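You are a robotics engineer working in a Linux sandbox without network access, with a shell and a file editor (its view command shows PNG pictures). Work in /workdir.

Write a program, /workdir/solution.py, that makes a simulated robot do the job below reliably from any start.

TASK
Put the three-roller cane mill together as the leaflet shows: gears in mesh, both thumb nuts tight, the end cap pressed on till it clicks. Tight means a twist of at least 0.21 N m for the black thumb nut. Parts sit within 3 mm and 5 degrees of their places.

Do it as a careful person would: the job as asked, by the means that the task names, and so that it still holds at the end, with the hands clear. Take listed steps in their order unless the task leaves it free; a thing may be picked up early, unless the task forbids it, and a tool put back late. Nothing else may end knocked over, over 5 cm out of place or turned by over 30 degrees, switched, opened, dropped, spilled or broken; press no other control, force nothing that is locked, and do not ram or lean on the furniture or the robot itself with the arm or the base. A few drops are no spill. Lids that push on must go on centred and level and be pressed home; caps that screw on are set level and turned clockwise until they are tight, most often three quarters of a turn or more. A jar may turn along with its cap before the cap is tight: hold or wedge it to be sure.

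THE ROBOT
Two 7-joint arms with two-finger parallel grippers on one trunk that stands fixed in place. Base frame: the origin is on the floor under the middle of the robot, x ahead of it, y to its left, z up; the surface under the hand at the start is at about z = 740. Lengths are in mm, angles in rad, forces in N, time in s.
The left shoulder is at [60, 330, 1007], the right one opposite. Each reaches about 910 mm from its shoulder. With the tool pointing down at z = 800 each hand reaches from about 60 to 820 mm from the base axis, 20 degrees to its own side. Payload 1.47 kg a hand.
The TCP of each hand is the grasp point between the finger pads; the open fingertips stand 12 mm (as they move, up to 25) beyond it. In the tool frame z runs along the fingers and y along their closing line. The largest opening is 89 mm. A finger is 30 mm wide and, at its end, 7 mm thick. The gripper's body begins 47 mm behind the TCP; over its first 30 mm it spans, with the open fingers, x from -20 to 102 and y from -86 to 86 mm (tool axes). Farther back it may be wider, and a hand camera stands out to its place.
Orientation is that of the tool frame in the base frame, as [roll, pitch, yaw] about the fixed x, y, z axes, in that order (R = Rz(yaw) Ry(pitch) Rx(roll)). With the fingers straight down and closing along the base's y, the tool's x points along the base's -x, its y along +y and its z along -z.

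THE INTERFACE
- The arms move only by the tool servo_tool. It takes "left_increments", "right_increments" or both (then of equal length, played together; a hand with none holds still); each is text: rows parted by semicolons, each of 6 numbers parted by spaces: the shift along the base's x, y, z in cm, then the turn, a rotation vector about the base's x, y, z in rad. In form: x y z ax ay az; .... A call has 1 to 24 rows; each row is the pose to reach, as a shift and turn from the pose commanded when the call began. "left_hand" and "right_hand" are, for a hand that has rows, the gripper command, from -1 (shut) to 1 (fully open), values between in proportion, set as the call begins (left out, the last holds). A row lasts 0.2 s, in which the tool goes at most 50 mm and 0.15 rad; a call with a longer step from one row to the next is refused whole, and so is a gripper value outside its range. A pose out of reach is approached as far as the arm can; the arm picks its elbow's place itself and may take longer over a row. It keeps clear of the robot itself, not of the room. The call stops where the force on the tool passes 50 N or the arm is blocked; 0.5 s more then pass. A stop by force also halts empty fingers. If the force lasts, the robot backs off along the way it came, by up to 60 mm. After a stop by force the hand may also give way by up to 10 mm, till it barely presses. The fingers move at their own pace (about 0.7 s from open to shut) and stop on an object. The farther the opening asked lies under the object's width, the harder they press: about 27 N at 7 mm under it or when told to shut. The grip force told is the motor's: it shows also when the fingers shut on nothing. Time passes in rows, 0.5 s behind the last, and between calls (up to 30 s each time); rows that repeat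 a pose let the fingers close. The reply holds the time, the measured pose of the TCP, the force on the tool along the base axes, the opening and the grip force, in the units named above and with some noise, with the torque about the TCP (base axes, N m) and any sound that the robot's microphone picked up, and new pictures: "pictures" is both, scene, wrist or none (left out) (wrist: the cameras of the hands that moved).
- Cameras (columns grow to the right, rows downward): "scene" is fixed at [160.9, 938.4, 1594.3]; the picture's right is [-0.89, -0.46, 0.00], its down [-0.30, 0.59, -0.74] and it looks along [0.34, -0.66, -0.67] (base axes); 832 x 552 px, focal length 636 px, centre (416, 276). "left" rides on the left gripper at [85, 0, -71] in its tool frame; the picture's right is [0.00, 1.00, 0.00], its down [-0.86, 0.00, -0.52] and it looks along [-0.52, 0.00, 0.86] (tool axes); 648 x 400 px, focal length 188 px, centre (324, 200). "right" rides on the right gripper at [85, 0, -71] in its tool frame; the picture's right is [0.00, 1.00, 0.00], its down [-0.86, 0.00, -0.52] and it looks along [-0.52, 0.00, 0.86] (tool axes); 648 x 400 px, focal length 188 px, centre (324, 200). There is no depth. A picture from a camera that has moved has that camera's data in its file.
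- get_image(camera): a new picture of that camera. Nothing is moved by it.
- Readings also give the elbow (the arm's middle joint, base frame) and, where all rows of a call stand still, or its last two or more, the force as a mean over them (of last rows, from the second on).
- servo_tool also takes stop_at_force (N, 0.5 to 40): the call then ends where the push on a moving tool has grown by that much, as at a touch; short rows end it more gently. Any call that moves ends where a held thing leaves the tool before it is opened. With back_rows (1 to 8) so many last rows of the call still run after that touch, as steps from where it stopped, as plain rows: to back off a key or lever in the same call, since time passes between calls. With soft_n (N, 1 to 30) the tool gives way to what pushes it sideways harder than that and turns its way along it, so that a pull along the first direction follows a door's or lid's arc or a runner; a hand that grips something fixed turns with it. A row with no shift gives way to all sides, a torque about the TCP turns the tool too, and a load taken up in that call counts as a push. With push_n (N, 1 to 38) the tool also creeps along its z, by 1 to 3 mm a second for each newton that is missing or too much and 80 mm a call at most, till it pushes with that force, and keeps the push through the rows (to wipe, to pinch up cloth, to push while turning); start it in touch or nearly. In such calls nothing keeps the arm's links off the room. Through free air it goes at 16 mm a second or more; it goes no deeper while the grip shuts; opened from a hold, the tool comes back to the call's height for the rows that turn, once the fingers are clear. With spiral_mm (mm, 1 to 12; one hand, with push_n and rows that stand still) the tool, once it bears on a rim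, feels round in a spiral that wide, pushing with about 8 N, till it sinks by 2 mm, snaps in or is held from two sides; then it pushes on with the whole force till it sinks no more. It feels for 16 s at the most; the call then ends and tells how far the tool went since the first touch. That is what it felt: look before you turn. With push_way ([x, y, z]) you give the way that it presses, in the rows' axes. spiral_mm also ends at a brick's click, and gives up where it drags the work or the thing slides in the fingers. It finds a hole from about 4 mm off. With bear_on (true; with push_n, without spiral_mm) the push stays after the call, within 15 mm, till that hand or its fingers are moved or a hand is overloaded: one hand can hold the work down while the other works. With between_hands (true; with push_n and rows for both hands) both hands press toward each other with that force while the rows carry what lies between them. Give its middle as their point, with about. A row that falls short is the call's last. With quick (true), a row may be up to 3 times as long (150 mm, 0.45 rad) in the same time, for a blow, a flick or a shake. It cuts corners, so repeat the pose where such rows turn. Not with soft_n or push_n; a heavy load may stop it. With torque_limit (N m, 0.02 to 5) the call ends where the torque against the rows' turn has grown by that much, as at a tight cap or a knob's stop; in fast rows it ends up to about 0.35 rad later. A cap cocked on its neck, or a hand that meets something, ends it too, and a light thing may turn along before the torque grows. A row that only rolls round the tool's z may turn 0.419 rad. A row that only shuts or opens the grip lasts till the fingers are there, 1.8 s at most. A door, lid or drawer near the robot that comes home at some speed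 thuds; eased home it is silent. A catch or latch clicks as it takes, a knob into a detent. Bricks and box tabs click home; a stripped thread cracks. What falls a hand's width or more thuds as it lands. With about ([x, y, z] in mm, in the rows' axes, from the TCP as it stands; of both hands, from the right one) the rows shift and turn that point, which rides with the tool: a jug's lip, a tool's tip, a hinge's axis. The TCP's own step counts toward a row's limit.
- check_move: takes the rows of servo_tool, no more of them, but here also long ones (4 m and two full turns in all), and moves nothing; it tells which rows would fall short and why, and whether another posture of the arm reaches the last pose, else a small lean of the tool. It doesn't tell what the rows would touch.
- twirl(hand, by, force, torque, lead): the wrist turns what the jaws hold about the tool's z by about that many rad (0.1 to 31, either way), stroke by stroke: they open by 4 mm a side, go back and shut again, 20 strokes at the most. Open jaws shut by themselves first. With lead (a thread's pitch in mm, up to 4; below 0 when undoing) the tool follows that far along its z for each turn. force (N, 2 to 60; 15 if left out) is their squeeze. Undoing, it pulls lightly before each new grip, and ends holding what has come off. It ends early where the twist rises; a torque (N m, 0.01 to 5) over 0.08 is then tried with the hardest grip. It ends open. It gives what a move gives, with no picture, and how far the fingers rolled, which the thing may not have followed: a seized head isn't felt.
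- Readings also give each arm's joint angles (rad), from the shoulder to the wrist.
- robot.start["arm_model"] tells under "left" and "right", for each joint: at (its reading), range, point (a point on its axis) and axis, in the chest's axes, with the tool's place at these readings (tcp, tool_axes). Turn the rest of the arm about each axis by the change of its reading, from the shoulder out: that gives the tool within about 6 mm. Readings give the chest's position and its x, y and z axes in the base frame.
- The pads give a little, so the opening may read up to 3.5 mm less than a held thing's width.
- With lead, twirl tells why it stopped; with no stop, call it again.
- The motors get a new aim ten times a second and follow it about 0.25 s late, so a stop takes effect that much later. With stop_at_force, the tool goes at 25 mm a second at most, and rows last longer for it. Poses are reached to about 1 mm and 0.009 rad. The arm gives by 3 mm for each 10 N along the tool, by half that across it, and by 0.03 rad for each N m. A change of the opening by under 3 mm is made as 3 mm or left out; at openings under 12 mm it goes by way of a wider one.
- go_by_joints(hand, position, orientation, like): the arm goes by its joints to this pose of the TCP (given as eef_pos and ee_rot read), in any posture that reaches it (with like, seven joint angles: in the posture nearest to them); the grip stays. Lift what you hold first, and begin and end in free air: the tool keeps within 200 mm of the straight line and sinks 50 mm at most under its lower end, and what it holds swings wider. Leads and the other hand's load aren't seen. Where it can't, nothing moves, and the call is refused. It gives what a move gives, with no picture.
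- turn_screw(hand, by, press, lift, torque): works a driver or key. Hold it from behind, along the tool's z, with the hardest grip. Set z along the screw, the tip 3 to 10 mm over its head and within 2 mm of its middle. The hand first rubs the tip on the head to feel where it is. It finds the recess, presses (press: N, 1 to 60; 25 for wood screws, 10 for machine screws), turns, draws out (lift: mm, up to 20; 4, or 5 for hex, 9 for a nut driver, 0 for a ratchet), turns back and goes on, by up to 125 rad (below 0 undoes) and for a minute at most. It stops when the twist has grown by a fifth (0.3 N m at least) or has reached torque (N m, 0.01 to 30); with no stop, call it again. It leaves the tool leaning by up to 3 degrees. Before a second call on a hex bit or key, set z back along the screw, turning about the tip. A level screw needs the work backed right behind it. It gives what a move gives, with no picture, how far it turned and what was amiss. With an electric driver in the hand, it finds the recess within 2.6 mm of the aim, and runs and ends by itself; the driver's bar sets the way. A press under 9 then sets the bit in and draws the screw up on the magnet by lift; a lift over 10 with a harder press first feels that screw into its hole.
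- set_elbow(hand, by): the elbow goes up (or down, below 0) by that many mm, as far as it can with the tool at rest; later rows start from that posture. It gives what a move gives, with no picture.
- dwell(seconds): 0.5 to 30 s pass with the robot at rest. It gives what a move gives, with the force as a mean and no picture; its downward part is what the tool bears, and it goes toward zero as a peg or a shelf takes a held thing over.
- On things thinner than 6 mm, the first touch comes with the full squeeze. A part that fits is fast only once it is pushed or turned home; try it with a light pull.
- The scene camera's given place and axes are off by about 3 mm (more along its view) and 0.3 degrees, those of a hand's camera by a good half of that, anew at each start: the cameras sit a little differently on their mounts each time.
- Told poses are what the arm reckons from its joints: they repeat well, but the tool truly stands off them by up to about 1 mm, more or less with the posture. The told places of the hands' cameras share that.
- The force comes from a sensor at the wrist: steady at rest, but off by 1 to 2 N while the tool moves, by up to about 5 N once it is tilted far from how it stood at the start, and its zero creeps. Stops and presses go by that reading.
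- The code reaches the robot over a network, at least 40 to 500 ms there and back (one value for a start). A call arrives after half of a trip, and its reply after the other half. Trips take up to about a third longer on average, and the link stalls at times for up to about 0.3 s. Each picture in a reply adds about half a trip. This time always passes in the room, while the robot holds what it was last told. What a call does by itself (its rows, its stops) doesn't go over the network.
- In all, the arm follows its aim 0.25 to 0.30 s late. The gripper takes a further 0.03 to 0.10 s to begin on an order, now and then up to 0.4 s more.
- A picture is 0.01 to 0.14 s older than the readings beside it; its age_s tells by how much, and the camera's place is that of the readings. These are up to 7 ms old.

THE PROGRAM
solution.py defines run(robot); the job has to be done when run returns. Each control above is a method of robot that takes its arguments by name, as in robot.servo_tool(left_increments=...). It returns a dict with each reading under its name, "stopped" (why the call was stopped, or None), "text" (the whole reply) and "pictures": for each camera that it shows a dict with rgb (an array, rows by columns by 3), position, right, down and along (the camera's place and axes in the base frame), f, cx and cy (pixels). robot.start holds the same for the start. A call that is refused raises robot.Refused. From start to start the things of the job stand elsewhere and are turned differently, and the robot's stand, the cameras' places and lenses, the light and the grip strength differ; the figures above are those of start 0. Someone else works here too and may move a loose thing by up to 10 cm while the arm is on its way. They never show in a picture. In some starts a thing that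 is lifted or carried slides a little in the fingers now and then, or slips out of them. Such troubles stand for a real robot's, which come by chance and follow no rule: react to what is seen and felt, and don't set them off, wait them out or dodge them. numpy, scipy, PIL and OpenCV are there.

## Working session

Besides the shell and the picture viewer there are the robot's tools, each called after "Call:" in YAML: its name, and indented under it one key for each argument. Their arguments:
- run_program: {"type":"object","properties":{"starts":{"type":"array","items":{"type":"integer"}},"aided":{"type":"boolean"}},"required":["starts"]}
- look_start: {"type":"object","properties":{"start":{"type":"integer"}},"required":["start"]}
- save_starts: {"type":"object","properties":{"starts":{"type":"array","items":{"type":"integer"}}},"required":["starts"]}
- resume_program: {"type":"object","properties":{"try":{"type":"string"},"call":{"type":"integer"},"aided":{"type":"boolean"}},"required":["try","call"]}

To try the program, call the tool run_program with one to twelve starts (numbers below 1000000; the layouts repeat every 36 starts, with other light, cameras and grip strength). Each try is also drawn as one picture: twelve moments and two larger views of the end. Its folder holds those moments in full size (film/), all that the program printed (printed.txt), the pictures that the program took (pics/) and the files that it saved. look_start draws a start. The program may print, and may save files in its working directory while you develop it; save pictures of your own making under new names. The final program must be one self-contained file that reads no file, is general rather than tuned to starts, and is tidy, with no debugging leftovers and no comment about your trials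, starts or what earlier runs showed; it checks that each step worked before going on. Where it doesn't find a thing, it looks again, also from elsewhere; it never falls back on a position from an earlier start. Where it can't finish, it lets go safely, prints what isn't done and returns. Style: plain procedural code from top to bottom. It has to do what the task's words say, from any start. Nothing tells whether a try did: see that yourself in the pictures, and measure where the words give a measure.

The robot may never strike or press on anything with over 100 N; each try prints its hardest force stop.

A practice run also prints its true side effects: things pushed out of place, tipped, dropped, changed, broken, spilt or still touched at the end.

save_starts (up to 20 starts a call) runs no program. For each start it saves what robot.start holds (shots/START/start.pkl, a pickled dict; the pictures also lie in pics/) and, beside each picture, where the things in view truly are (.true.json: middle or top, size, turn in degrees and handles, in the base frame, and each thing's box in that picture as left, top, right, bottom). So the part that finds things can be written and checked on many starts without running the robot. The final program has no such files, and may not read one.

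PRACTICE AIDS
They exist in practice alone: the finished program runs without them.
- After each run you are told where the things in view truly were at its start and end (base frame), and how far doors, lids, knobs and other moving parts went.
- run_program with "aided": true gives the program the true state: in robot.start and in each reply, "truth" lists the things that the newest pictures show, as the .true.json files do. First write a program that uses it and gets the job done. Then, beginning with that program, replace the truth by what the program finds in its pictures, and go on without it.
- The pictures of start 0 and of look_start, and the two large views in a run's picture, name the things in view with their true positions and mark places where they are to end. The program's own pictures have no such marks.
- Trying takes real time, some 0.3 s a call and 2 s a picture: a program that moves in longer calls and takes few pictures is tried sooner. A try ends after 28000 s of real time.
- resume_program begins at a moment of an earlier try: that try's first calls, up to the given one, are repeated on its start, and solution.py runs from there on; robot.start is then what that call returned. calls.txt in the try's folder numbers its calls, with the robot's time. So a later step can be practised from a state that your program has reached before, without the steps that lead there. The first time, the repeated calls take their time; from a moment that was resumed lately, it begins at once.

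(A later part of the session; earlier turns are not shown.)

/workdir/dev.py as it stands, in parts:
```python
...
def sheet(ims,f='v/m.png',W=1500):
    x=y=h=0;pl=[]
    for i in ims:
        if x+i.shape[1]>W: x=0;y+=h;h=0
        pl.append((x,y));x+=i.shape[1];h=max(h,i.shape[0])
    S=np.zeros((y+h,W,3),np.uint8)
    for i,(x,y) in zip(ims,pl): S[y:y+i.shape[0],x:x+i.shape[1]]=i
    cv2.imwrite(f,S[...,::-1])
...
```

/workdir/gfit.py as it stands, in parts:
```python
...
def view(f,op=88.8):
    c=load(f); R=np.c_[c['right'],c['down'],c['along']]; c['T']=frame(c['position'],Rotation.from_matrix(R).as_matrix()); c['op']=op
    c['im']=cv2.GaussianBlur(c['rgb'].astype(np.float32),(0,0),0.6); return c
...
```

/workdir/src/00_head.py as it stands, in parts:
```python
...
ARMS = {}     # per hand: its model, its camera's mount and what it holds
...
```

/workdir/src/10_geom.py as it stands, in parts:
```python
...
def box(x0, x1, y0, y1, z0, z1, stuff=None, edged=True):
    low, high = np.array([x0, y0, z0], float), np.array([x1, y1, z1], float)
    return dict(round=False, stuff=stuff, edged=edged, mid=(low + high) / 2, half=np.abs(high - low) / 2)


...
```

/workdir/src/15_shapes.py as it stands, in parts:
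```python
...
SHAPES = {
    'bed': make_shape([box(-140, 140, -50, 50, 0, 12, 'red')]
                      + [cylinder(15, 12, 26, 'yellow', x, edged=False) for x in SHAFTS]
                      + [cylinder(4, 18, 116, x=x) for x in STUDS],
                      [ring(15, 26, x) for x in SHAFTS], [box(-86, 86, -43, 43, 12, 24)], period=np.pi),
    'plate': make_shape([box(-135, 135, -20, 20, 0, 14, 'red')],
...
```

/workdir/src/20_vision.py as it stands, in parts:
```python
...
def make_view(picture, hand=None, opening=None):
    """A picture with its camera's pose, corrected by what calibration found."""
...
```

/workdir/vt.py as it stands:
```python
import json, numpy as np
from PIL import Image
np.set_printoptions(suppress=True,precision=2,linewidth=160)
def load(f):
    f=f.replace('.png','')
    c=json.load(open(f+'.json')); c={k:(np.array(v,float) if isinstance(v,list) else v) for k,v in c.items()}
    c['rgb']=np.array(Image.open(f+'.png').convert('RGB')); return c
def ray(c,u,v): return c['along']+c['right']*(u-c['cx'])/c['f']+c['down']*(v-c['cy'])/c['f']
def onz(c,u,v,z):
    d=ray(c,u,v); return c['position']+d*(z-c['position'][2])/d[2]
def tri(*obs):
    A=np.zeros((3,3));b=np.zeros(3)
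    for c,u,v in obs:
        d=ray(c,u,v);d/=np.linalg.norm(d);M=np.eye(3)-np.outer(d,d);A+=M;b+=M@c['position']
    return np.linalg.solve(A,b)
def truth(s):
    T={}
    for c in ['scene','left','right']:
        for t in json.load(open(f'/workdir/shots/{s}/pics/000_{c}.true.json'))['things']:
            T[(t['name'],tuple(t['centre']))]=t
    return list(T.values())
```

```bash
cd /workdir; cut -c1-330 runs/007_start0/log.txt | tail -62; ls runs/007_start0
```

```text
  23.5 #9   follow left 8 <600.4 400.6 1060.4|180.0 -14.7 0.1> err [0.4, 0.6, 0.4] F [-0.3, 0.4, 0.3] op 88.80 0.10 q [0.1, 0.0, -0.2, 1.8, 0.0, 1.0, -0.2]  
  26.6 #11   follow left 8 <519.9 649.9 1060.0|179.8 -14.0 0.2> err [-0.1, -0.1, 0.0] F [-0.2, 0.3, 0.0] op 88.80 0.10 q [-0.3, 0.1, -0.4, 1.7, 0.2, 1.2, -0.8]  
  29.5 #13   follow left 7 <349.6 529.4 1067.1|-179.8 -0.2 34.5> err [-0.6, -0.6, -0.1] F [-0.2, 0.0, -0.1] op 88.80 0.10 q [-0.2, -0.5, -0.3, 2.2, -0.1, 1.4, 0.1]  
  29.5 #14 find bed [((0.72), [608.0, 176.0, 741.0]), ((0.27), [604.0, 273.0, 741.0]), ((0.26), [612.0, 81.0, 739.0])]
  29.5 #14 find plate [((0.84), [400.0, 360.0, 741.0]), ((0.48), [373.0, 453.0, 741.0]), ((0.47), [427.0, 267.0, 741.0])]
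  29.5 #14 find leaflet [((0.46), [818.0, 160.0, 744.0]), ((0.25), [851.0, -94.0, 743.0]), ((0.16), [1005.0, 51.0, 743.0]), ((0.06), [764.0, -81.0, 743.0]), ((0.02), [760.0, 111.0, 743.0])]
  29.5 #14 find rack [((0.73), [660.0, 501.0, 740.0]), ((0.49), [660.0, 581.0, 740.0]), ((0.46), [660.0, 421.0, 740.0])]
  29.5 #14 find dark roller [((0.53), [520.0, 475.0, 740.0]), ((0.18), [521.0, 489.0, 740.0]), ((0.16), [524.0, 527.0, 765.0]), ((0.16), [515.0, 427.0, 763.0]), ((0.13), [307.0, 200.0, 740.0])]
  29.5 #14 find pale roller [((0.52), [439.0, 570.0, 740.0]), ((0.42), [762.0, 267.0, 740.0]), ((0.2), [752.0, 278.0, 740.0]), ((0.19), [737.0, 244.0, 763.0]), ((0.18), [441.0, -120.0, 764.0])]
  29.5 #14 find block [((0.64), [485.0, -119.0, 740.0]), ((0.1), [452.0, -123.0, 740.0])]
  29.5 #14 find crank [((0.46), [419.0, 45.0, 744.0]), ((0.33), [428.0, 162.0, 738.0]), ((0.25), [227.0, -59.0, 740.0]), ((0.25), [213.0, -184.0, 739.0]), ((0.25), [228.0, -136.0, 739.0])]
  29.5 #14 find gear [((0.57), [727.0, -232.0, 741.0]), ((0.53), [722.0, -80.0, 740.0]), ((0.44), [463.0, -22.0, 741.0]), ((0.23), [536.0, 399.0, 740.0]), ((0.22), [737.0, 489.0, 740.0])]
  29.5 #14 find bush [((0.83), [592.0, 580.0, 740.0]), ((0.81), [536.0, 402.0, 740.0]), ((0.79), [733.0, 490.0, 740.0])]
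  29.5 #14 find nut [((0.76), [574.0, -125.0, 740.0]), ((0.74), [485.0, 140.0, 740.0]), ((0.27), [218.0, -39.0, 740.0]), ((0.26), [211.0, 184.0, 740.0]), ((0.13), [216.0, -132.0, 740.0])]
  29.5 #14 find cap [((0.81), [571.0, -30.0, 740.0]), ((0.21), [943.0, 887.0, 740.0])]
  29.5 #14 find pillar [((0.56), [519.0, 196.0, 740.0]), ((0.48), [672.0, 663.0, 740.0]), ((0.24), [801.0, 275.0, 740.0]), ((0.22), [791.0, 255.0, 740.0]), ((0.22), [213.0, -156.0, 740.0])]
  29.5 #14 STEP dark roller 0 cost 0.03 left 0.00 <519.9 474.5 739.8|-0.0 0.0 -0.0>
  46.9 #15   follow left 6 <447.8 432.4 947.7|180.0 0.3 29.8> err [1.17, -0.47, -0.72] F [-0.2, 0.1, 0.1] op 30.00 0.00 q [-0.1, -0.2, -0.1, 2.3, -0.0, 1.0, 0.3]  
  46.9 #16 view A dark roller <519.9 474.9 739.1|-0.0 0.0 0.0> [-0.04, 0.41, -0.71] 0.57
  50.0 #17   follow left 6 <519.3 475.6 892.3|-180.0 -0.2 30.2> err [-0.59, 0.68, 0.05] F [-0.2, -0.2, -0.1] op 30.00 0.10 q [-0.1, 0.1, -0.2, 2.1, 0.0, 0.9, 0.2]  
  50.0 #18 view B dark roller <519.9 474.6 738.7|-0.0 0.0 30.0> [0.01, -0.31, -0.36] 0.51
  54.5 #19   follow left 14 <520.1 474.3 842.5|180.0 -0.2 29.8> err [0.2, -0.31, 0.61] F [0.1, -0.2, -0.1] op 29.60 0.00 q [-0.1, 0.2, -0.2, 2.2, 0.1, 0.8, 0.2]  
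  55.8 #20   follow left 2 <520.4 474.4 842.4|-180.0 0.2 30.3> err [0.5, -0.21, 0.51] F [0.5, -0.1, 2.5] op 15.50 20.40 q [-0.1, 0.2, -0.2, 2.2, 0.1, 0.8, 0.2]  
  57.3 #21   follow left 3 <520.0 475.3 853.3|-180.0 0.3 30.3> err [-0.4, 0.9, -1.1] F [-0.3, -0.1, -2.9] op 15.50 20.70 q [-0.1, 0.2, -0.2, 2.2, 0.0, 0.8, 0.2]  
  60.5 #22   follow left 10 <525.5 193.6 946.9|179.8 0.2 -12.1> err [-0.21, -0.98, 1.09] F [0.1, -0.2, -2.7] op 15.50 20.40 q [0.2, 0.1, 0.1, 2.0, -0.0, 1.1, 0.1]  
  60.5 #23 mill <608.3 176.7 739.7|0.0 -0.0 92.7> moved [0.09, 0.26, -1.29] share 0.79 edges [0.7]
  60.5 #23 held dark roller change [-2.73, 0.03, 0.42] [0.03, -1.36, 0.0] share 0.63 edges [0.51]
  63.7 #24   follow left 8 <608.8 177.6 885.4|180.0 -1.3 -12.1> err [-0.13, 1.01, -0.67] F [0.1, -0.1, -2.7] op 15.50 21.00 q [0.2, 0.4, 0.1, 1.8, -0.1, 1.0, 0.1]  
  63.7 #25 mill <608.5 176.7 740.6|0.0 -0.0 92.8> moved [0.12, 0.01, 0.95] share 0.75 edges [0.67]
  63.7 #25 held dark roller change [-0.08, -0.15, 0.48] [0.09, 0.05, 0.0] share 0.55 edges [0.45]
  66.0 #26   follow left 2 <609.3 176.5 875.5|180.0 -1.2 -12.1> err [0.11, -0.07, -0.7] F [0.0, 0.3, -3.0] op 15.50 20.60 q [0.2, 0.4, 0.1, 1.8, -0.1, 0.9, 0.1]  
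  69.2 #27   follow left 11 <609.0 175.8 858.6|-179.8 -1.1 -11.6> err [-0.19, -0.77, 4.4] F [0.0, -0.8, -2.3] op 15.50 20.60 q [0.2, 0.4, 0.1, 1.8, -0.1, 0.9, 0.1] stopped in row 11 (left hand): the force on the tool changed by as much as was asked; the commanded pose now lies on the row's line, as far along as the tool got 
  69.2 #27 PUSH dark roller left 1.40 side [-0.19, -0.77]
  70.8 #28   follow left 2 <609.0 175.9 858.6|-179.8 -1.1 -11.6> err [0.0, 0.1, 0.0] F [-0.1, 0.2, 0.2] op 30.30 0.00 q [0.2, 0.4, 0.1, 1.8, -0.1, 0.9, 0.1]  
  72.3 #29   follow left 3 <608.8 176.1 909.3|-179.8 -1.1 -11.6> err [-0.2, 0.2, 0.7] F [-0.3, -0.1, 0.0] op 30.30 0.20 q [0.2, 0.4, 0.1, 1.7, -0.1, 1.0, 0.1]  
  72.3 #30 STEP pale roller -48 cost 0.17 left 0.00 <439.1 570.3 739.7|0.0 0.0 0.0>
  77.7 #31   follow left 17 <378.8 511.1 926.8|179.8 0.1 44.9> err [-0.32, -0.05, -0.47] F [-0.2, -0.1, 0.1] op 30.30 0.10 q [-0.3, -0.3, -0.2, 2.5, -0.1, 1.0, 0.3]  
  77.7 #32 view A pale roller <439.1 570.8 739.1|0.0 -0.0 -0.0> [0.0, 0.46, -0.53] 0.52
  80.7 #33   follow left 6 <440.0 571.0 891.6|-179.9 -0.2 44.9> err [0.85, 0.2, -0.68] F [-0.1, -0.1, -0.1] op 30.30 0.10 q [-0.3, 0.0, -0.3, 2.2, 0.0, 0.9, 0.2]  
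  80.7 #34 view B pale roller <438.9 570.6 739.1|-0.0 0.0 45.0> [-0.26, -0.17, -0.06] 0.45
  85.2 #35   follow left 14 <438.8 570.4 842.0|-179.9 -0.2 44.9> err [-0.09, -0.23, -0.22] F [-0.2, 0.0, 0.2] op 30.30 0.00 q [-0.3, 0.1, -0.3, 2.3, 0.0, 0.7, 0.2]  
  86.5 #36   follow left 2 <438.7 570.7 842.3|179.9 0.4 45.1> err [-0.19, 0.07, 0.08] F [-0.1, 0.4, 0.3] op 15.90 23.00 q [-0.3, 0.1, -0.3, 2.3, 0.1, 0.7, 0.2]  
  88.0 #37   follow left 3 <439.0 570.7 854.6|179.8 0.4 45.1> err [0.3, 0.0, 0.3] F [-0.6, -0.3, -2.6] op 15.90 23.50 q [-0.3, 0.1, -0.3, 2.3, 0.0, 0.8, 0.2]  
  93.8 #38   follow left 22 <564.8 200.1 946.2|180.0 0.1 -56.9> err [-0.36, -0.13, 0.39] F [0.5, 0.1, -2.5] op 15.90 23.70 q [0.1, 0.2, 0.1, 1.9, -0.0, 1.1, -0.7]  
  93.8 #39 mill <608.8 176.7 739.9|0.0 -0.0 92.8> moved [0.35, 0.05, -0.67] share 0.71 edges [0.6]
  93.8 #39 held pale roller change [-1.78, -0.13, -0.36] [0.06, -0.88, 0.0] share 0.55 edges [0.44]
  97.9 #40   follow left 11 <611.5 129.3 884.4|179.8 -0.4 -57.1> err [0.17, 0.52, -0.07] F [-0.1, -0.2, -2.8] op 15.90 23.30 q [0.2, 0.5, 0.2, 1.7, -0.1, 1.0, -0.6]  
  97.9 #41 mill <608.7 176.2 740.3|0.0 -0.0 92.8> moved [-0.13, -0.59, 0.36] share 0.68 edges [0.61]
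  97.9 #41 held pale roller change [-0.11, -0.06, -0.54] [0.01, -0.34, 0.0] share 0.59 edges [0.47]
 100.3 #42   follow left 3 <610.7 128.6 873.9|179.7 -0.9 -57.1> err [-0.16, 0.01, 0.28] F [-0.2, -0.2, -2.7] op 15.90 23.50 q [0.2, 0.5, 0.2, 1.7, -0.1, 1.0, -0.6]  
 103.5 #43   follow left 12 <611.3 127.8 858.7|179.7 -0.9 -57.1> err [0.44, -0.79, 7.08] F [-0.1, -0.7, -2.5] op 15.90 23.30 q [0.2, 0.5, 0.2, 1.7, -0.1, 0.9, -0.6] stopped in row 11 (left hand): the force on the tool changed by as much as was asked; the commanded pose now lies on the row's line, as far along as the tool got 
 103.5 #43 PUSH pale roller left 4.08 side [0.44, -0.79]
 121.0 #44   follow left 4 <611.3 127.3 857.7|179.9 -0.7 -58.1> err [0.0, -0.5, -1.0] F [-2.6, -2.3, 5.4] op 15.50 22.50 q [0.2, 0.5, 0.2, 1.7, -0.1, 0.9, -0.6]  the left tool went since the first touch: [0.1, -0.3, -0.9]
 121.0 #44 SPIRAL left 3.08 side [0.44, -1.29]
 122.6 #45   follow left 4 <611.6 127.0 857.6|179.6 -1.0 -56.9> err [0.3, -0.3, 5.98] F [0.0, -0.4, -1.6] op 15.50 22.90 q [0.2, 0.5, 0.2, 1.7, -0.1, 0.9, -0.6] stopped in row 4 (left hand): the force on the tool changed by as much as was asked; the commanded pose now lies on the row's line, as far along as the tool got 
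 122.6 #45 PUSH pale roller left 2.98 side [0.3, -0.3]
 140.2 #46   follow left 4 <611.5 127.3 857.7|179.7 -1.2 -56.2> err [-0.1, 0.3, 0.1] F [-0.9, -1.7, 5.7] op 15.50 22.90 q [0.2, 0.5, 0.2, 1.7, -0.1, 0.9, -0.6]  the left tool went since the first touch: [-0.3, 0.9, 0.2]
 140.2 #46 SPIRAL left 3.08 side [0.2, 0.0]
 141.8 #47   follow left 4 <611.3 126.7 857.7|179.7 -0.8 -57.2> err [-0.2, -0.6, 6.08] F [0.1, -0.3, -1.0] op 15.50 22.50 q [0.2, 0.5, 0.2, 1.7, -0.1, 0.9, -0.6] stopped in row 4 (left hand): the force on the tool changed by as much as was asked; the commanded pose now lies on the row's line, as far along as the tool got 
 141.8 #47 PUSH pale roller left 3.08 side [-0.2, -0.6]
 159.3 #48   follow left 4 <611.0 126.6 857.7|179.9 -1.3 -57.8> err [-0.3, -0.1, 0.0] F [0.3, -1.4, 4.4] op 15.90 22.70 q [0.2, 0.5, 0.2, 1.7, -0.1, 0.9, -0.6]  the left tool went since the first touch: [-0.6, 0.3, 0.0]
 159.3 #48 SPIRAL left 3.08 side [-0.5, -0.7]
calls.txt
film
film.png
fit_016_left_pick.jpg
fit_018_left_pick.jpg
fit_023_left_held.jpg
fit_023_left_mill.jpg
fit_025_left_held.jpg
fit_025_left_mill.jpg
fit_030_left_done.jpg
fit_032_left_pick.jpg
fit_034_left_pick.jpg
fit_039_left_held.jpg
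fit_039_left_mill.jpg
fit_041_left_held.jpg
fit_041_left_mill.jpg
log.txt
pics
printed.txt
solution.py
views.pkl
```

View /workdir/runs/007_start0/film.png

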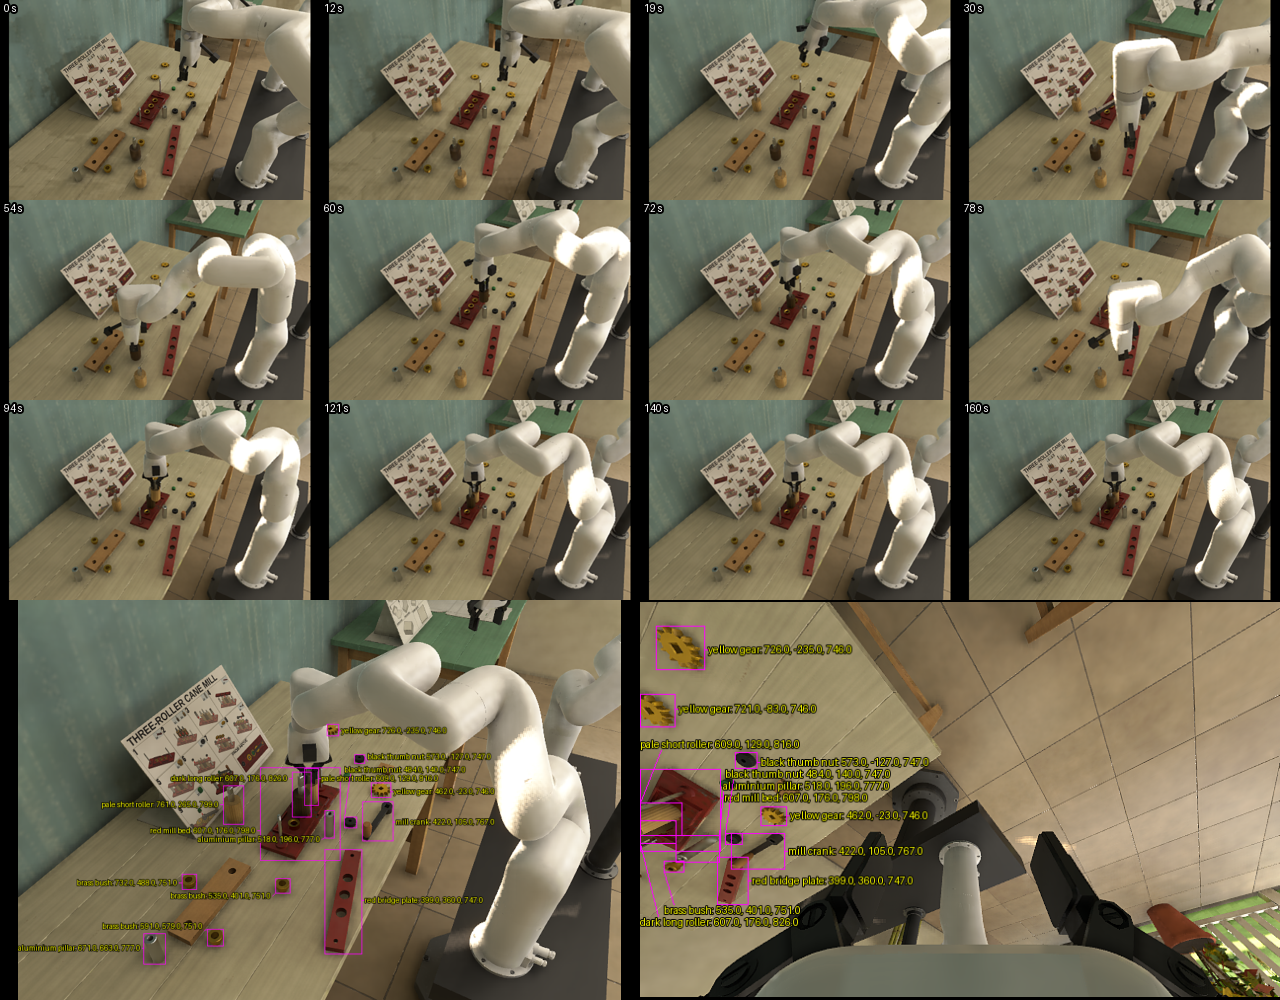

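```bash
cd /workdir; cat mont.py; python - <<'E'
from dev import *
fs=sorted(glob.glob('runs/007_start0/fit_0[123]*.jpg'))[:8]
sheet([cv2.imread(f)[...,::-1] for f in fs])
E
for s in 3 5 7; do cut -c1-200 runs/007_start$s/log.txt | grep -v find | grep -v follow | tail -22; done
```

```text
import sys
from PIL import Image
# usage: mont.py out scale cols crop(l,t,r,b or -) files...
out,sc,cols,crop=sys.argv[1],float(sys.argv[2]),int(sys.argv[3]),sys.argv[4]
ims=[Image.open(f).convert('RGB') for f in sys.argv[5:]]
if crop!='-': ims=[i.crop(tuple(int(x) for x in crop.split(','))) for i in ims]
ims=[i.resize((int(i.width*sc),int(i.height*sc)),Image.LANCZOS) for i in ims]
w=max(i.width for i in ims);h=max(i.height for i in ims)
W=Image.new('RGB',(w*cols,h*((len(ims)+cols-1)//cols)))
for k,i in enumerate(ims): W.paste(i,((k%cols)*w,(k//cols)*h))
W.save(out)
  25.5 #14 STEP dark roller 0 cost 0.01 left 0.00 <479.9 377.8 740.2|0.0 -0.0 -0.0>
  42.6 #16 view A dark roller <479.3 378.2 739.6|0.0 -0.0 -0.0> [-0.59, 0.33, -0.64] 0.62
  45.0 #18 view B dark roller <479.3 377.8 739.2|-0.0 0.0 15.0> [-0.01, -0.37, -0.37] 0.53
  55.1 #23 mill <531.9 100.4 741.1|-0.0 0.0 91.1> moved [-0.21, -1.15, 1.02] share 0.80 edges [0.72]
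  55.1 #23 held dark roller change [0.57, -0.27, -0.47] [-0.01, 1.23, -0.0] share 0.76 edges [0.61]
  57.3 #25 mill <531.9 100.4 741.1|-0.0 0.0 91.1> moved [0.05, -0.09, 0.02] share 0.78 edges [0.69]
  57.3 #25 held dark roller change [0.01, 0.01, -0.24] [-0.04, -0.07, -0.0] share 0.70 edges [0.58]
  61.8 #27 PUSH dark roller left 3.38 side [0.27, 0.54]
  79.0 #28 SPIRAL left 2.98 side [1.47, -0.26]
  80.3 #29 PUSH dark roller left 2.78 side [-1.2, 0.3]
  97.5 #30 SPIRAL left 2.88 side [-1.2, 0.8]
  98.4 #31 PUSH dark roller left 2.78 side [-1.5, -0.3]
 115.7 #32 SPIRAL left 2.68 side [-0.5, 0.6]
  26.2 #14 STEP dark roller 0 cost 2.17 left 2.00 <859.3 434.8 740.0|0.0 0.0 0.0>
  44.7 #16 view A dark roller <858.3 434.1 739.3|-0.0 0.0 0.0> [-1.04, -0.76, -0.66] 0.62
  46.9 #18 view B dark roller <858.3 433.9 738.2|-0.0 0.0 15.0> [-0.05, -0.17, -1.11] 0.57
  59.0 #23 mill <578.8 125.0 739.5|-0.0 -0.0 100.1> moved [1.12, -0.4, -0.69] share 0.74 edges [0.66]
  59.0 #23 held dark roller change [-0.75, -0.22, -0.47] [0.0, -0.78, -0.0] share 0.45 edges [0.4]
  61.1 #25 mill <578.6 125.2 739.6|-0.0 -0.0 100.1> moved [-0.23, 0.11, 0.18] share 0.71 edges [0.66]
  61.1 #25 held dark roller change [-0.01, -0.23, -0.09] [-0.02, -0.06, 0.0] share 0.49 edges [0.39]
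  66.0 #27 PUSH dark roller left 2.76 side [0.44, -0.96]
  83.2 #28 SPIRAL left 2.76 side [1.34, -0.26]
  84.6 #29 PUSH dark roller left 2.66 side [-0.5, -0.3]
 101.9 #30 SPIRAL left 3.16 side [-0.7, 0.0]
 103.3 #31 PUSH dark roller left 2.86 side [1.1, -0.4]
 120.6 #32 SPIRAL left 2.66 side [3.6, -1.1]
  27.8 #14 STEP dark roller 0 cost 0.76 left 0.00 <574.4 806.2 739.9|0.0 -0.0 -0.0>
  46.4 #16 view A dark roller <574.0 807.0 739.2|0.0 0.0 0.0> [-0.42, 0.79, -0.64] 0.58
  50.1 #18 view B dark roller <574.0 806.5 738.3|0.0 0.0 45.0> [-0.04, -0.48, -0.87] 0.51
  63.5 #23 mill <531.4 298.3 739.6|0.0 -0.0 84.5> moved [0.16, 0.28, -1.67] share 0.64 edges [0.64]
  63.5 #23 held dark roller change [-2.88, 0.15, 0.64] [-0.06, -1.31, 0.0] share 0.60 edges [0.49]
  66.4 #25 mill <531.3 298.4 739.9|0.0 0.0 84.5> moved [-0.1, 0.09, 0.34] share 0.60 edges [0.61]
  66.4 #25 held dark roller change [-0.27, 0.05, 1.0] [-0.1, 0.24, 0.0] share 0.51 edges [0.44]
  71.5 #27 PUSH dark roller left 1.43 side [0.26, -0.32]
  74.2 #30 STEP pale roller -48 cost 0.16 left 0.00 <693.8 303.8 740.0|-0.0 -0.0 -0.0>
  77.5 #32 view A pale roller <693.9 304.2 739.8|-0.0 -0.0 -0.0> [0.07, 0.44, -0.19] 0.51
  80.2 #34 view B pale roller <693.9 303.8 739.8|-0.0 0.0 30.0> [-0.04, -0.4, -0.02] 0.45
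  90.8 #39 mill <530.4 298.3 739.1|0.0 0.0 84.6> moved [-0.85, -0.15, -0.81] share 0.60 edges [0.56]
  90.8 #39 held pale roller change [-2.05, -0.1, 0.3] [-0.14, 0.01, 0.0] share 0.71 edges [0.61]
  93.7 #41 mill <530.3 298.3 739.2|0.0 0.0 84.5> moved [-0.09, -0.0, 0.07] share 0.54 edges [0.55]
  93.7 #41 held pale roller change [0.34, 0.16, 0.04] [-0.22, 0.31, -0.0] share 0.58 edges [0.52]
  98.6 #43 PUSH pale roller left 4.96 side [0.33, -0.53]
 116.0 #44 SPIRAL left 3.36 side [1.23, -1.53]
 117.3 #45 PUSH pale roller left 3.16 side [-0.8, 0.5]
 134.7 #46 SPIRAL left 2.86 side [-0.5, -0.4]
 135.9 #47 PUSH pale roller left 2.86 side [-0.2, 0.2]
 153.2 #48 SPIRAL left 2.86 side [0.0, -0.4]
```

View /workdir/v/m.png

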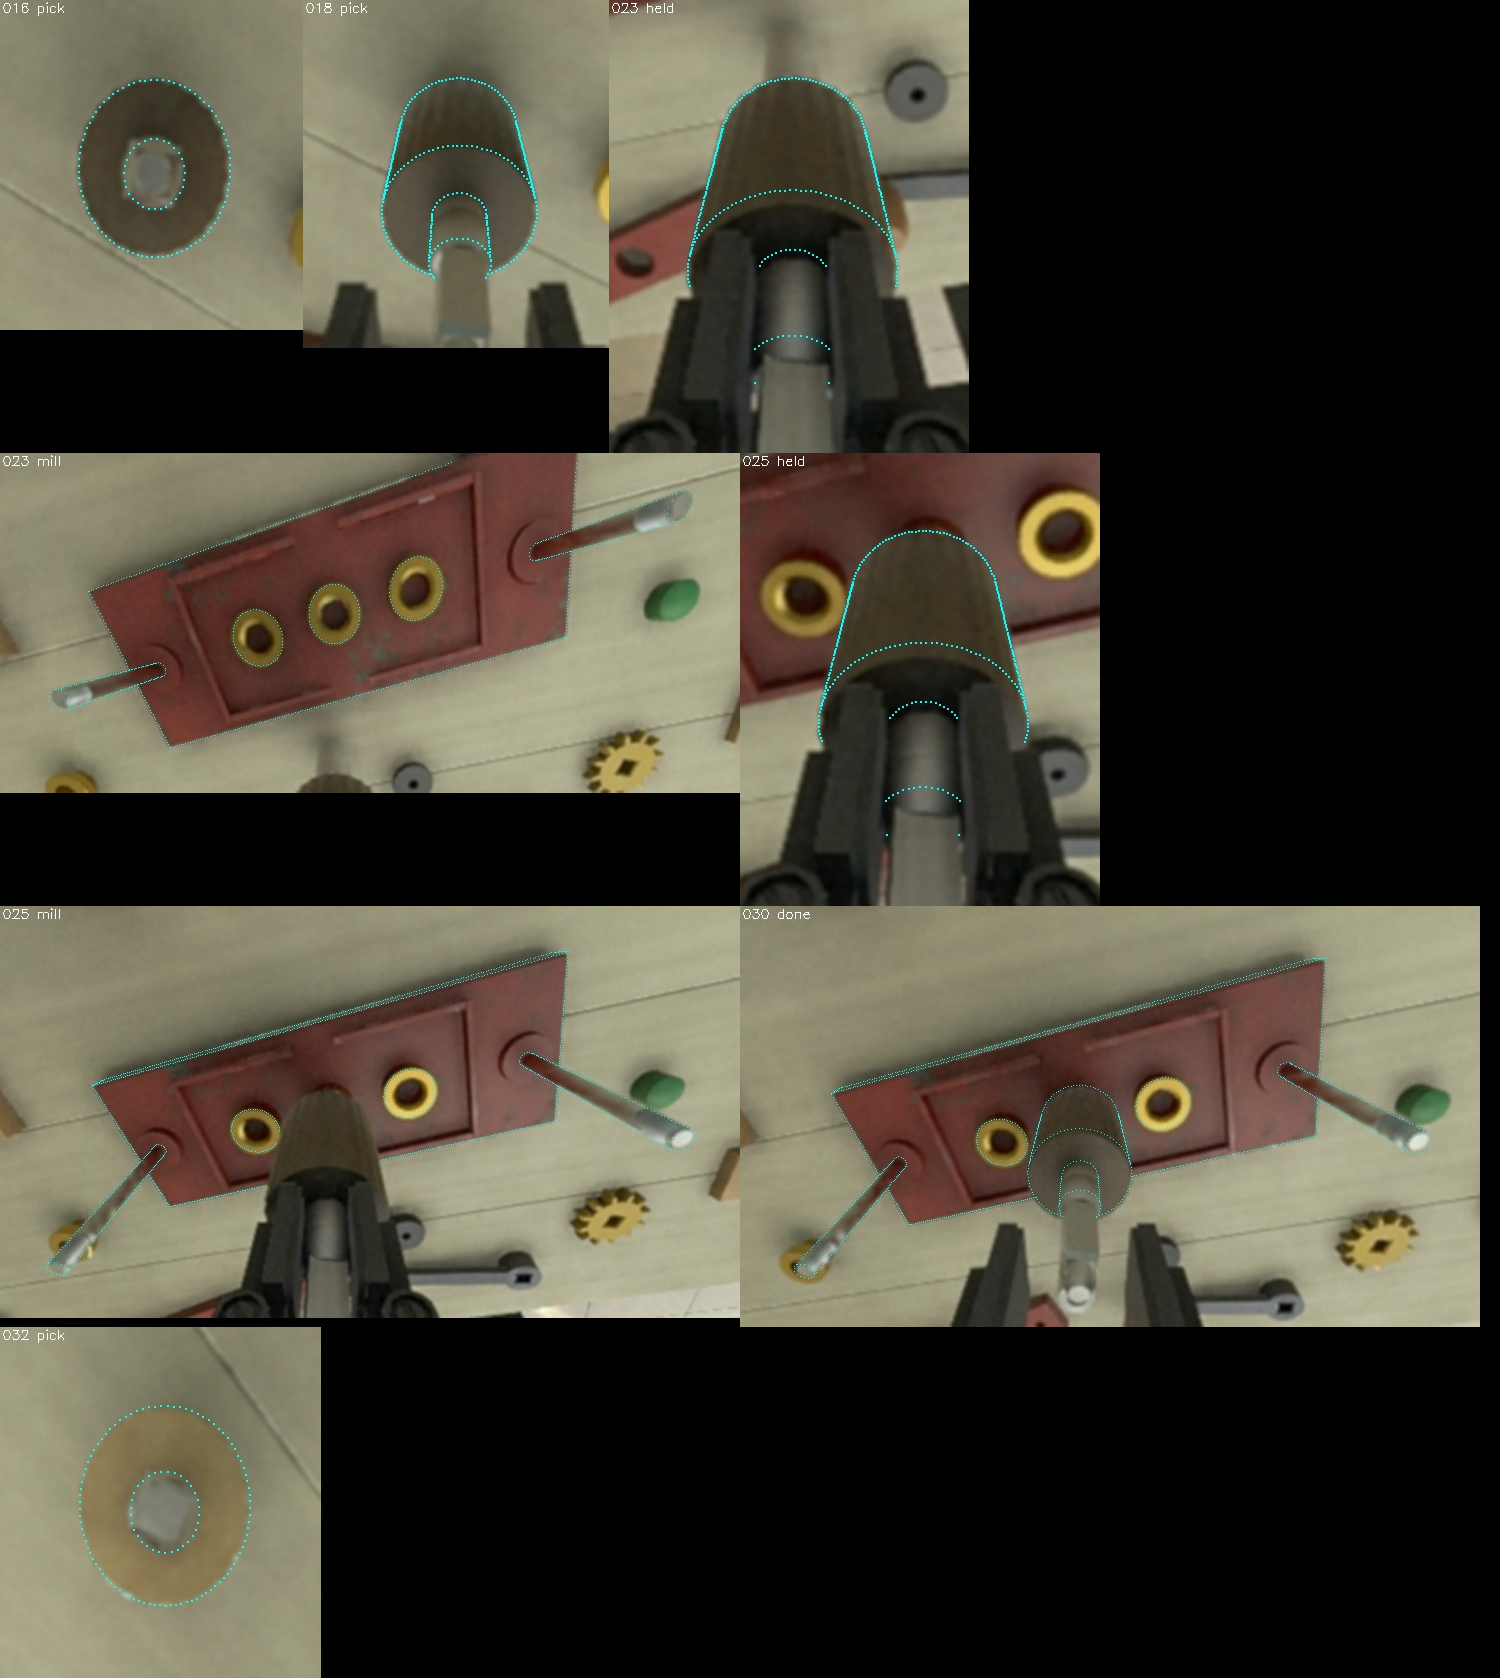

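```bash
cd /workdir; ls runs/007_start0/pics | head -40 | tr '\n' ' '; cat gfit.py | head -70; python - <<'E'
from dev import *
import glob
ims=[]
for f in ['runs/007_start0/pics/023_left.png','runs/007_start0/pics/039_left.png','runs/007_start3/pics/023_left.png','runs/007_start7/pics/039_left.png','runs/007_start0/pics/034_left.png','runs/007_start0/pics/030_left.png']:
    im=cv2.imread(f)[...,::-1][110:290,264:384]
    im=(255*(im/255)**.6).astype(np.uint8)
    ims.append(cv2.resize(im,None,fx=4,fy=4,interpolation=cv2.INTER_CUBIC))
sheet(ims)
E
```

```text
000_left.json 000_left.png 000_right.json 000_right.png 000_scene.json 000_scene.png 004_right.json 004_right.png 007_right.json 007_right.png 011_left.json 011_left.png 013_left.json 013_left.png 016_left.json 016_left.png 019_left.json 019_left.png 022_left.json 022_left.png 024_left.json 024_left.png 031_left.json 031_left.png 033_left.json 033_left.png 040_left.json 040_left.png 043_left.json 043_left.png 045_left.json 045_left.png 052_left.json 052_left.png 054_left.json 054_left.png # development tool: fit geometry numbers to pictures
import numpy as np, cv2, json
from numpy.linalg import norm, inv
from scipy.spatial.transform import Rotation
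from vt import load
from dev import *
def view(f,op=88.8):
    c=load(f); R=np.c_[c['right'],c['down'],c['along']]; c['T']=frame(c['position'],Rotation.from_matrix(R).as_matrix()); c['op']=op
    c['im']=cv2.GaussianBlur(c['rgb'].astype(np.float32),(0,0),0.6); return c
a=np.radians(31.2)
CAM=frame([85,0,-71],np.array([[0,1,0],[-np.cos(a),0,-np.sin(a)],[-np.sin(a),0,np.cos(a)]]).T)
def tip(w): return 12+55*np.sqrt(1-((w/2-8.93)/55)**2)-42.04
def hand(w):
    t=tip(w); return [box(-15,15,s*w/2,s*(w/2+7),t-38,t,'') for s in(1,-1)]+[box(-17,17,s*w/2,s*(w/2+30),t-90,t-15,'') for s in(1,-1)]+[box(-38,38,-90,90,-150,-50,'')]
LENS=[0,0]
def proj(c,T,P):
    Q=apply(inv(T),P); q=Q[...,:2]/Q[...,2:]; return q*(1+LENS[0]/100+LENS[1]/100*(q*q).sum(-1,keepdims=True))*c['f']+[c['cx']-.5,c['cy']-.5]
def samp(lines,counts=None):
    if counts is None: counts=[max(2,int(norm(np.diff(l,axis=0),axis=1).sum()/1.0)) for l in lines]
    P,W=zip(*[along_lines([l],norm(np.diff(l,axis=0),axis=1).sum()/n) for l,n in zip(lines,counts)])
    return np.vstack(P),np.vstack(W),counts
def gfit(build,par,sig,views,pose,psig,out=None,csig=(1,1,1,.002,.002,.002),rng=(5,4,3,3,2,2,1.5,1.5),crop=None,zoom=3,handmask=True):
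    names=list(par); n=len(names)
    x0=np.r_[[par[k] for k in names],np.zeros(6),np.zeros(6),np.zeros(3*len(views))]
    s=np.r_[[sig.get(k,sig['*']) for k in names],psig,csig,[.3]*3*len(views)]+1e-6; x=x0.copy()
    def geo(x,i,counts=None):
        c=views[i]; D=dict(zip(names,x[:n])); so,ex=build(D); LENS[:]=D.get('ff',0),D.get('k1',0)
        T=frame(pose[:3,3]+x[n:n+3],rot(x[n+3:n+6])@pose[:3,:3]); C=shifted(c['T']@frame(x[n+6:n+9],x[n+9:n+12]),x[n+12+3*i:n+15+3*i])
        eye=apply(inv(T),C[:3,3]); L=[l for q in so if q['stuff']!='-' for l in solid_lines(q,eye)]+ex
        P,W,counts=samp(L,counts); return apply(T,P),W@T[:3,:3].T,counts,so,T,C
    for r in rng:
        A=[];b=[];ww=[];keep=[]
        for i,c in enumerate(views):
            P,W,counts,so,T,C=geo(x,i); uv=proj(c,C,P); t=proj(c,C,P+W*.1)-uv; t/=norm(t,axis=1,keepdims=True)+1e-9; N=t[:,::-1]*[1,-1]
            ok=~hidden(P,C[:3,3],[(so,T)],-.15)&(apply(inv(C),P)[:,2]>20)&(uv>6).all(1)&(uv<np.array(c['rgb'].shape[1::-1])-7).all(1)
            if handmask: ok&=~hidden(P,C[:3,3],[(hand_screen(c['op']),C@inv(c['E'])@inv(CAM))],2)
            o=np.arange(-r-1,r+1.01,.5); M=(uv[:,None]+o[None,:,None]*N[:,None]).astype(np.float32)
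            pr=cv2.remap(c['im'],M[...,0],M[...,1],cv2.INTER_LINEAR); g=norm(pr[:,2:]-pr[:,:-2],axis=2); o=o[1:-1]
            pk=(g[:,1:-1]>=g[:,2:])&(g[:,1:-1]>=g[:,:-2]); k=np.argmax(pk*g[:,1:-1]*np.exp(-.5*(o[1:-1]/r)**2),1)+1; I=np.arange(len(k))
            g0,g1,g2=g[I,k-1],g[I,k],g[I,k+1]; d=o[k]+.25*(g0-g2)/np.minimum(g0-2*g1+g2,-1e-6); w=ok*pk.any(1)*np.clip((g1-3)/10,0,1)*np.clip(1-(d/(r+.3))**2,0,1)**2
            J=np.zeros((len(P),len(x)))
            for j in range(len(x)):
                if s[j]>1e-5 and (j<n+12 or (j-n-12)//3==i):
                    xx=x.copy(); e=s[j]*.01; xx[j]+=e; G=geo(xx,i,counts); J[:,j]=((proj(c,G[5],G[0])-uv)*N).sum(1)/e
            m=w>0; A.append(J[m]);b.append(d[m]);ww.append(w[m]); keep.append((uv[ok],w[ok]))
        A=np.vstack(A);b=np.concatenate(b);w=np.concatenate(ww)/1.0**2
        H=A.T@(A*w[:,None])+np.diag(1/s**2); x=x+np.linalg.solve(H,A.T@(w*b)+(x0-x)/s**2)
    sd=np.sqrt(np.diag(inv(H)))
    print(' '.join(f'{k}={x[j]:.2f}({sd[j]:.2f})' for j,k in enumerate(names)),'| pose',np.round(x[n:n+6],3),'cam',np.round(x[n+6:n+9],2),np.round(np.degrees(x[n+9:n+12]),2),'rms',np.sqrt((w*b*b).sum()/w.sum()).round(2))
    ims=[]
    for c,(uv,w) in zip(views,keep):
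        lo=np.maximum(uv.min(0)-10,0).astype(int);hi=np.minimum(uv.max(0)+10,c['rgb'].shape[1::-1]).astype(int)
        im=(255*(c['rgb'][lo[1]:hi[1],lo[0]:hi[0]]/255)**.7).astype(np.uint8); z=min(zoom,900/im.shape[1]); im=cv2.resize(im,None,fx=z,fy=z,interpolation=cv2.INTER_CUBIC)
        for p,q in zip(uv[::2],w[::2]): cv2.circle(im,tuple(np.round((p-lo+.5)*z-.5).astype(int)),1,(0,255,255) if q>.3 else (255,0,255),-1)
        ims.append(im)
    return ims
def sheet(ims,f,W=1500):
    x=y=h=0;pl=[]
    for i in ims:
        if x+i.shape[1]>W: x=0;y+=h;h=0
        pl.append((x,y));x+=i.shape[1];h=max(h,i.shape[0])
    S=np.zeros((y+h,W,3),np.uint8)
    for i,(x,y) in zip(ims,pl): S[y:y+i.shape[0],x:x+i.shape[1]]=i
    cv2.imwrite(f,S[...,::-1])
import pickle
EDGED=set('x');MOUNT={};MOUNT_ERROR={}
CAL={}
def cview(s,f,op=88.8):
    h='left' if 'left' in f else 'right'
    if (s,h) not in CAL:[ WARN:0@0.364] global loadsave.cpp:275 findDecoder imread_('runs/007_start0/pics/023_left.png'): can't open/read file: check file path/integrity
Traceback (most recent call last):
  File "<stdin>", line 5, in <module>
TypeError: 'NoneType' object is not subscriptable
```

View /workdir/v/m.png

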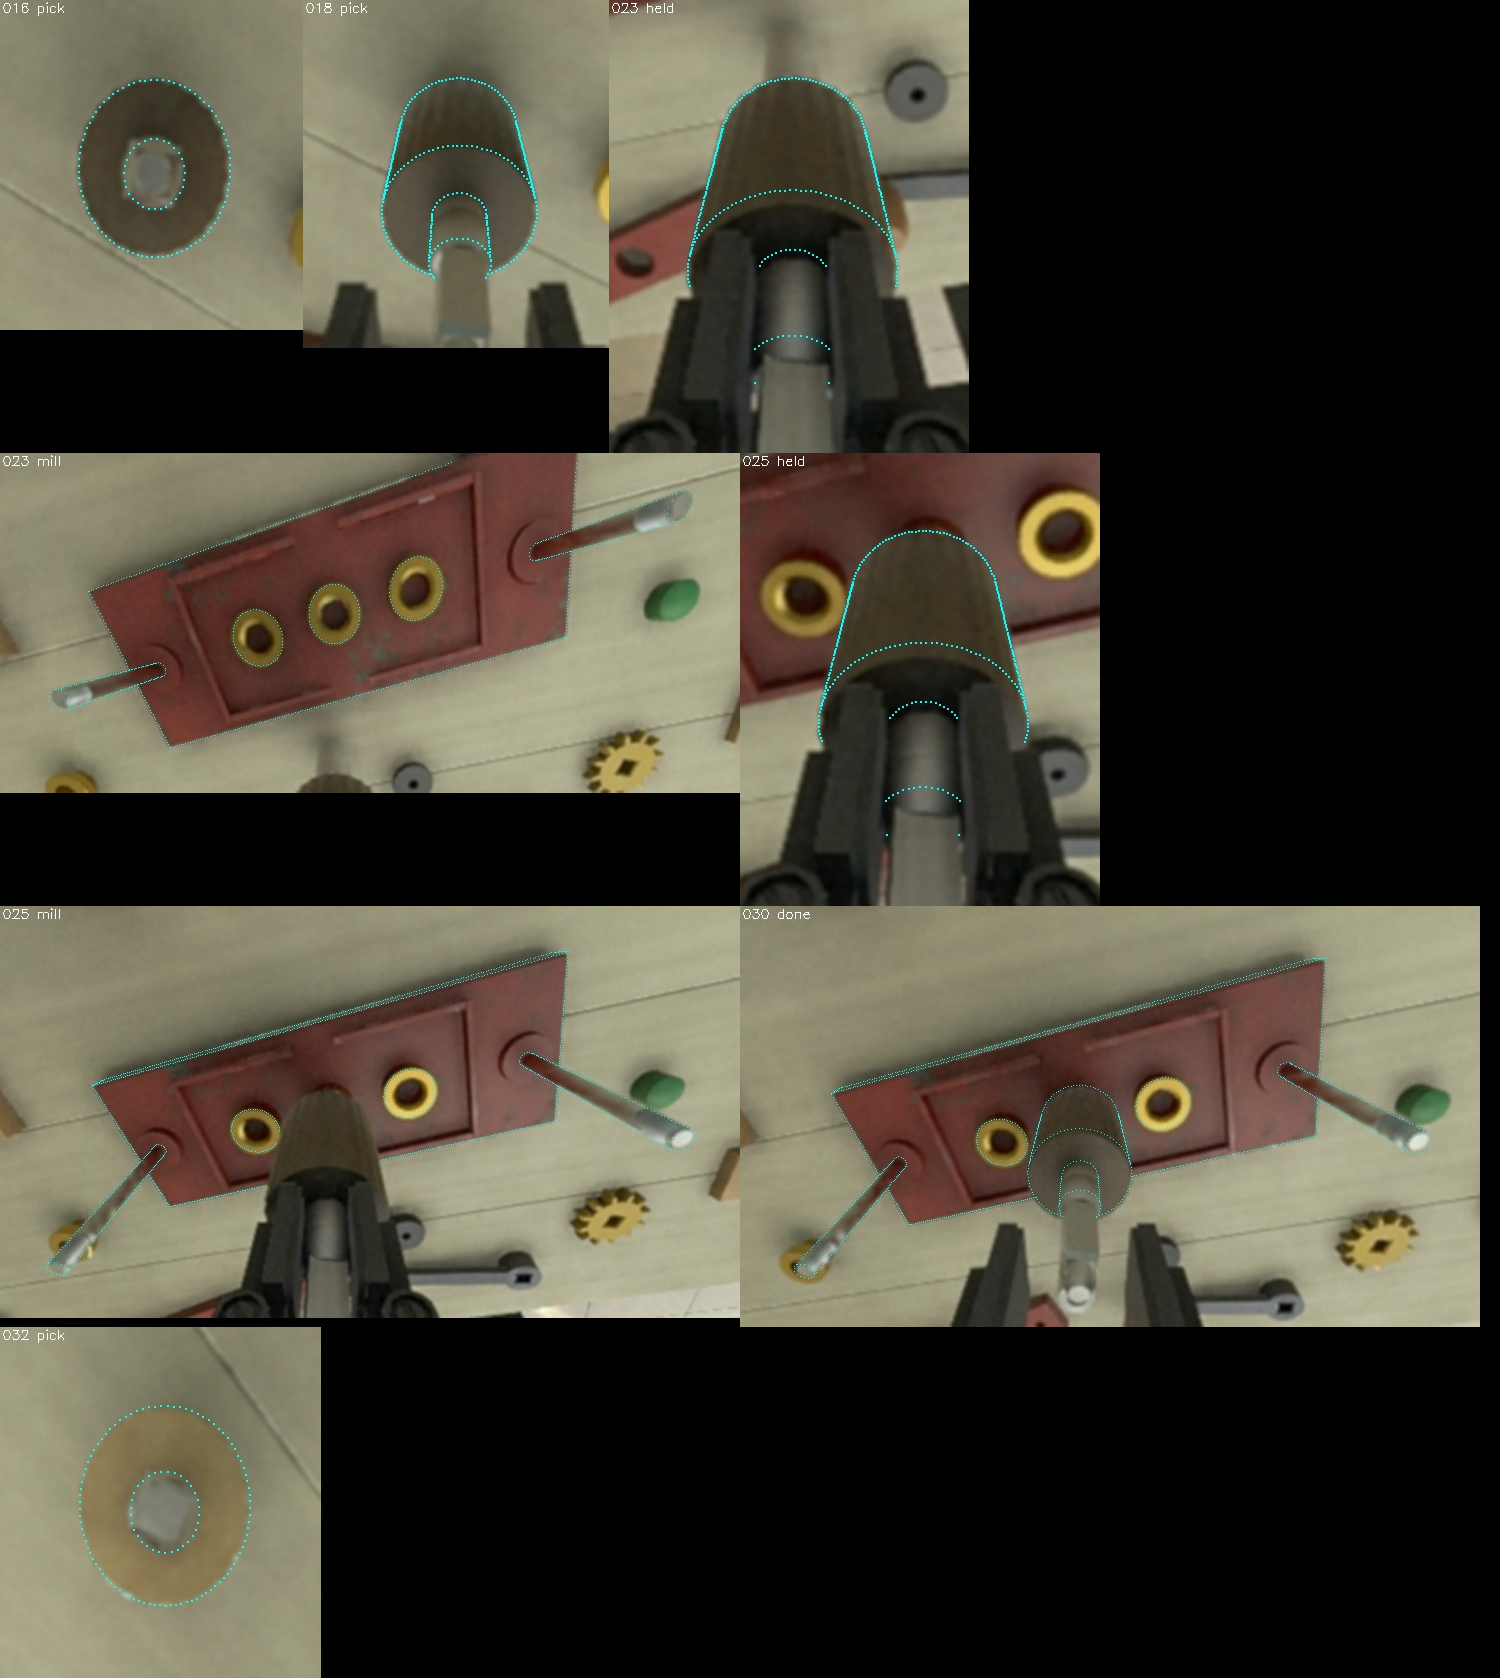

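```bash
cd /workdir; cat >> dev.py <<'E'
def runviews(run):
    """name -> view, with the dev facts in view['facts']"""
    d=glob.glob(f'/workdir/runs/{run}*')[0] if not os.path.isdir(f'/workdir/runs/{run}') else f'/workdir/runs/{run}'
    facts=[]
    with open(d+'/views.pkl','rb') as f:
        while True:
            try: facts.append(pickle.load(f))
            except EOFError: break
    pics=[p for p in sorted(glob.glob(d+'/pics/*.png'),key=lambda p:int(p.split('/')[-1].split('_')[0])) if '/000_' not in p and 'scene' not in p]
    out={}
    for a,p in zip(facts,pics):
        h=a['hand']; ARMS.setdefault(h,{}).update({'mount':a['mount'],'mount error':a['error']})
        v=make_view(load(p),h,a['opening']); v['name']=a['name']; v['facts']=a; v['file']=p
        if a['held']: v['hand'].append((SHAPES[a['held']['kind']],v['tool']@a['held']['grip']))
        out[int(a['name'].split('_')[0])]=v
    return out
def crop(v,box,z=4,g=.6):
    im=cv2.imread(v['file'])[...,::-1][box[1]:box[3],box[0]:box[2]]
    return cv2.resize((255*(im/255)**g).astype(np.uint8),None,fx=z,fy=z,interpolation=cv2.INTER_CUBIC)
E
head -40 runs/007_start0/calls.txt | cut -c1-150
rm v/m.png; python - <<'E'
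from dev import *
A=runviews('007_start0');B=runviews('007_start3');C=runviews('007_start7')
sheet([crop(v,(264,130,384,310)) for v in (A[23],A[39],B[23],C[39],A[34],A[30])])
E
```

```text
1 6.0 s servo_tool
2 7.8 s servo_tool
3 8.1 s get_image
4 12.3 s servo_tool
5 12.7 s get_image
6 18.6 s servo_tool
7 20.3 s servo_tool
8 20.7 s get_image
9 23.5 s servo_tool
10 23.8 s get_image
11 26.6 s servo_tool
12 27.0 s get_image
13 29.5 s servo_tool
14 29.9 s get_image
15 46.9 s servo_tool
16 47.3 s get_image
17 50.0 s servo_tool
18 50.3 s get_image
19 54.5 s servo_tool
20 55.8 s servo_tool
21 57.3 s servo_tool
22 60.5 s servo_tool
23 60.8 s get_image
24 63.7 s servo_tool
25 64.1 s get_image
26 66.0 s servo_tool
27 69.2 s servo_tool
28 70.8 s servo_tool
29 72.3 s servo_tool
30 72.7 s get_image
31 77.7 s servo_tool
32 78.1 s get_image
33 80.7 s servo_tool
34 81.1 s get_image
35 85.2 s servo_tool
36 86.5 s servo_tool
37 88.0 s servo_tool
38 93.8 s servo_tool
39 94.2 s get_image
40 97.9 s servo_tool
```

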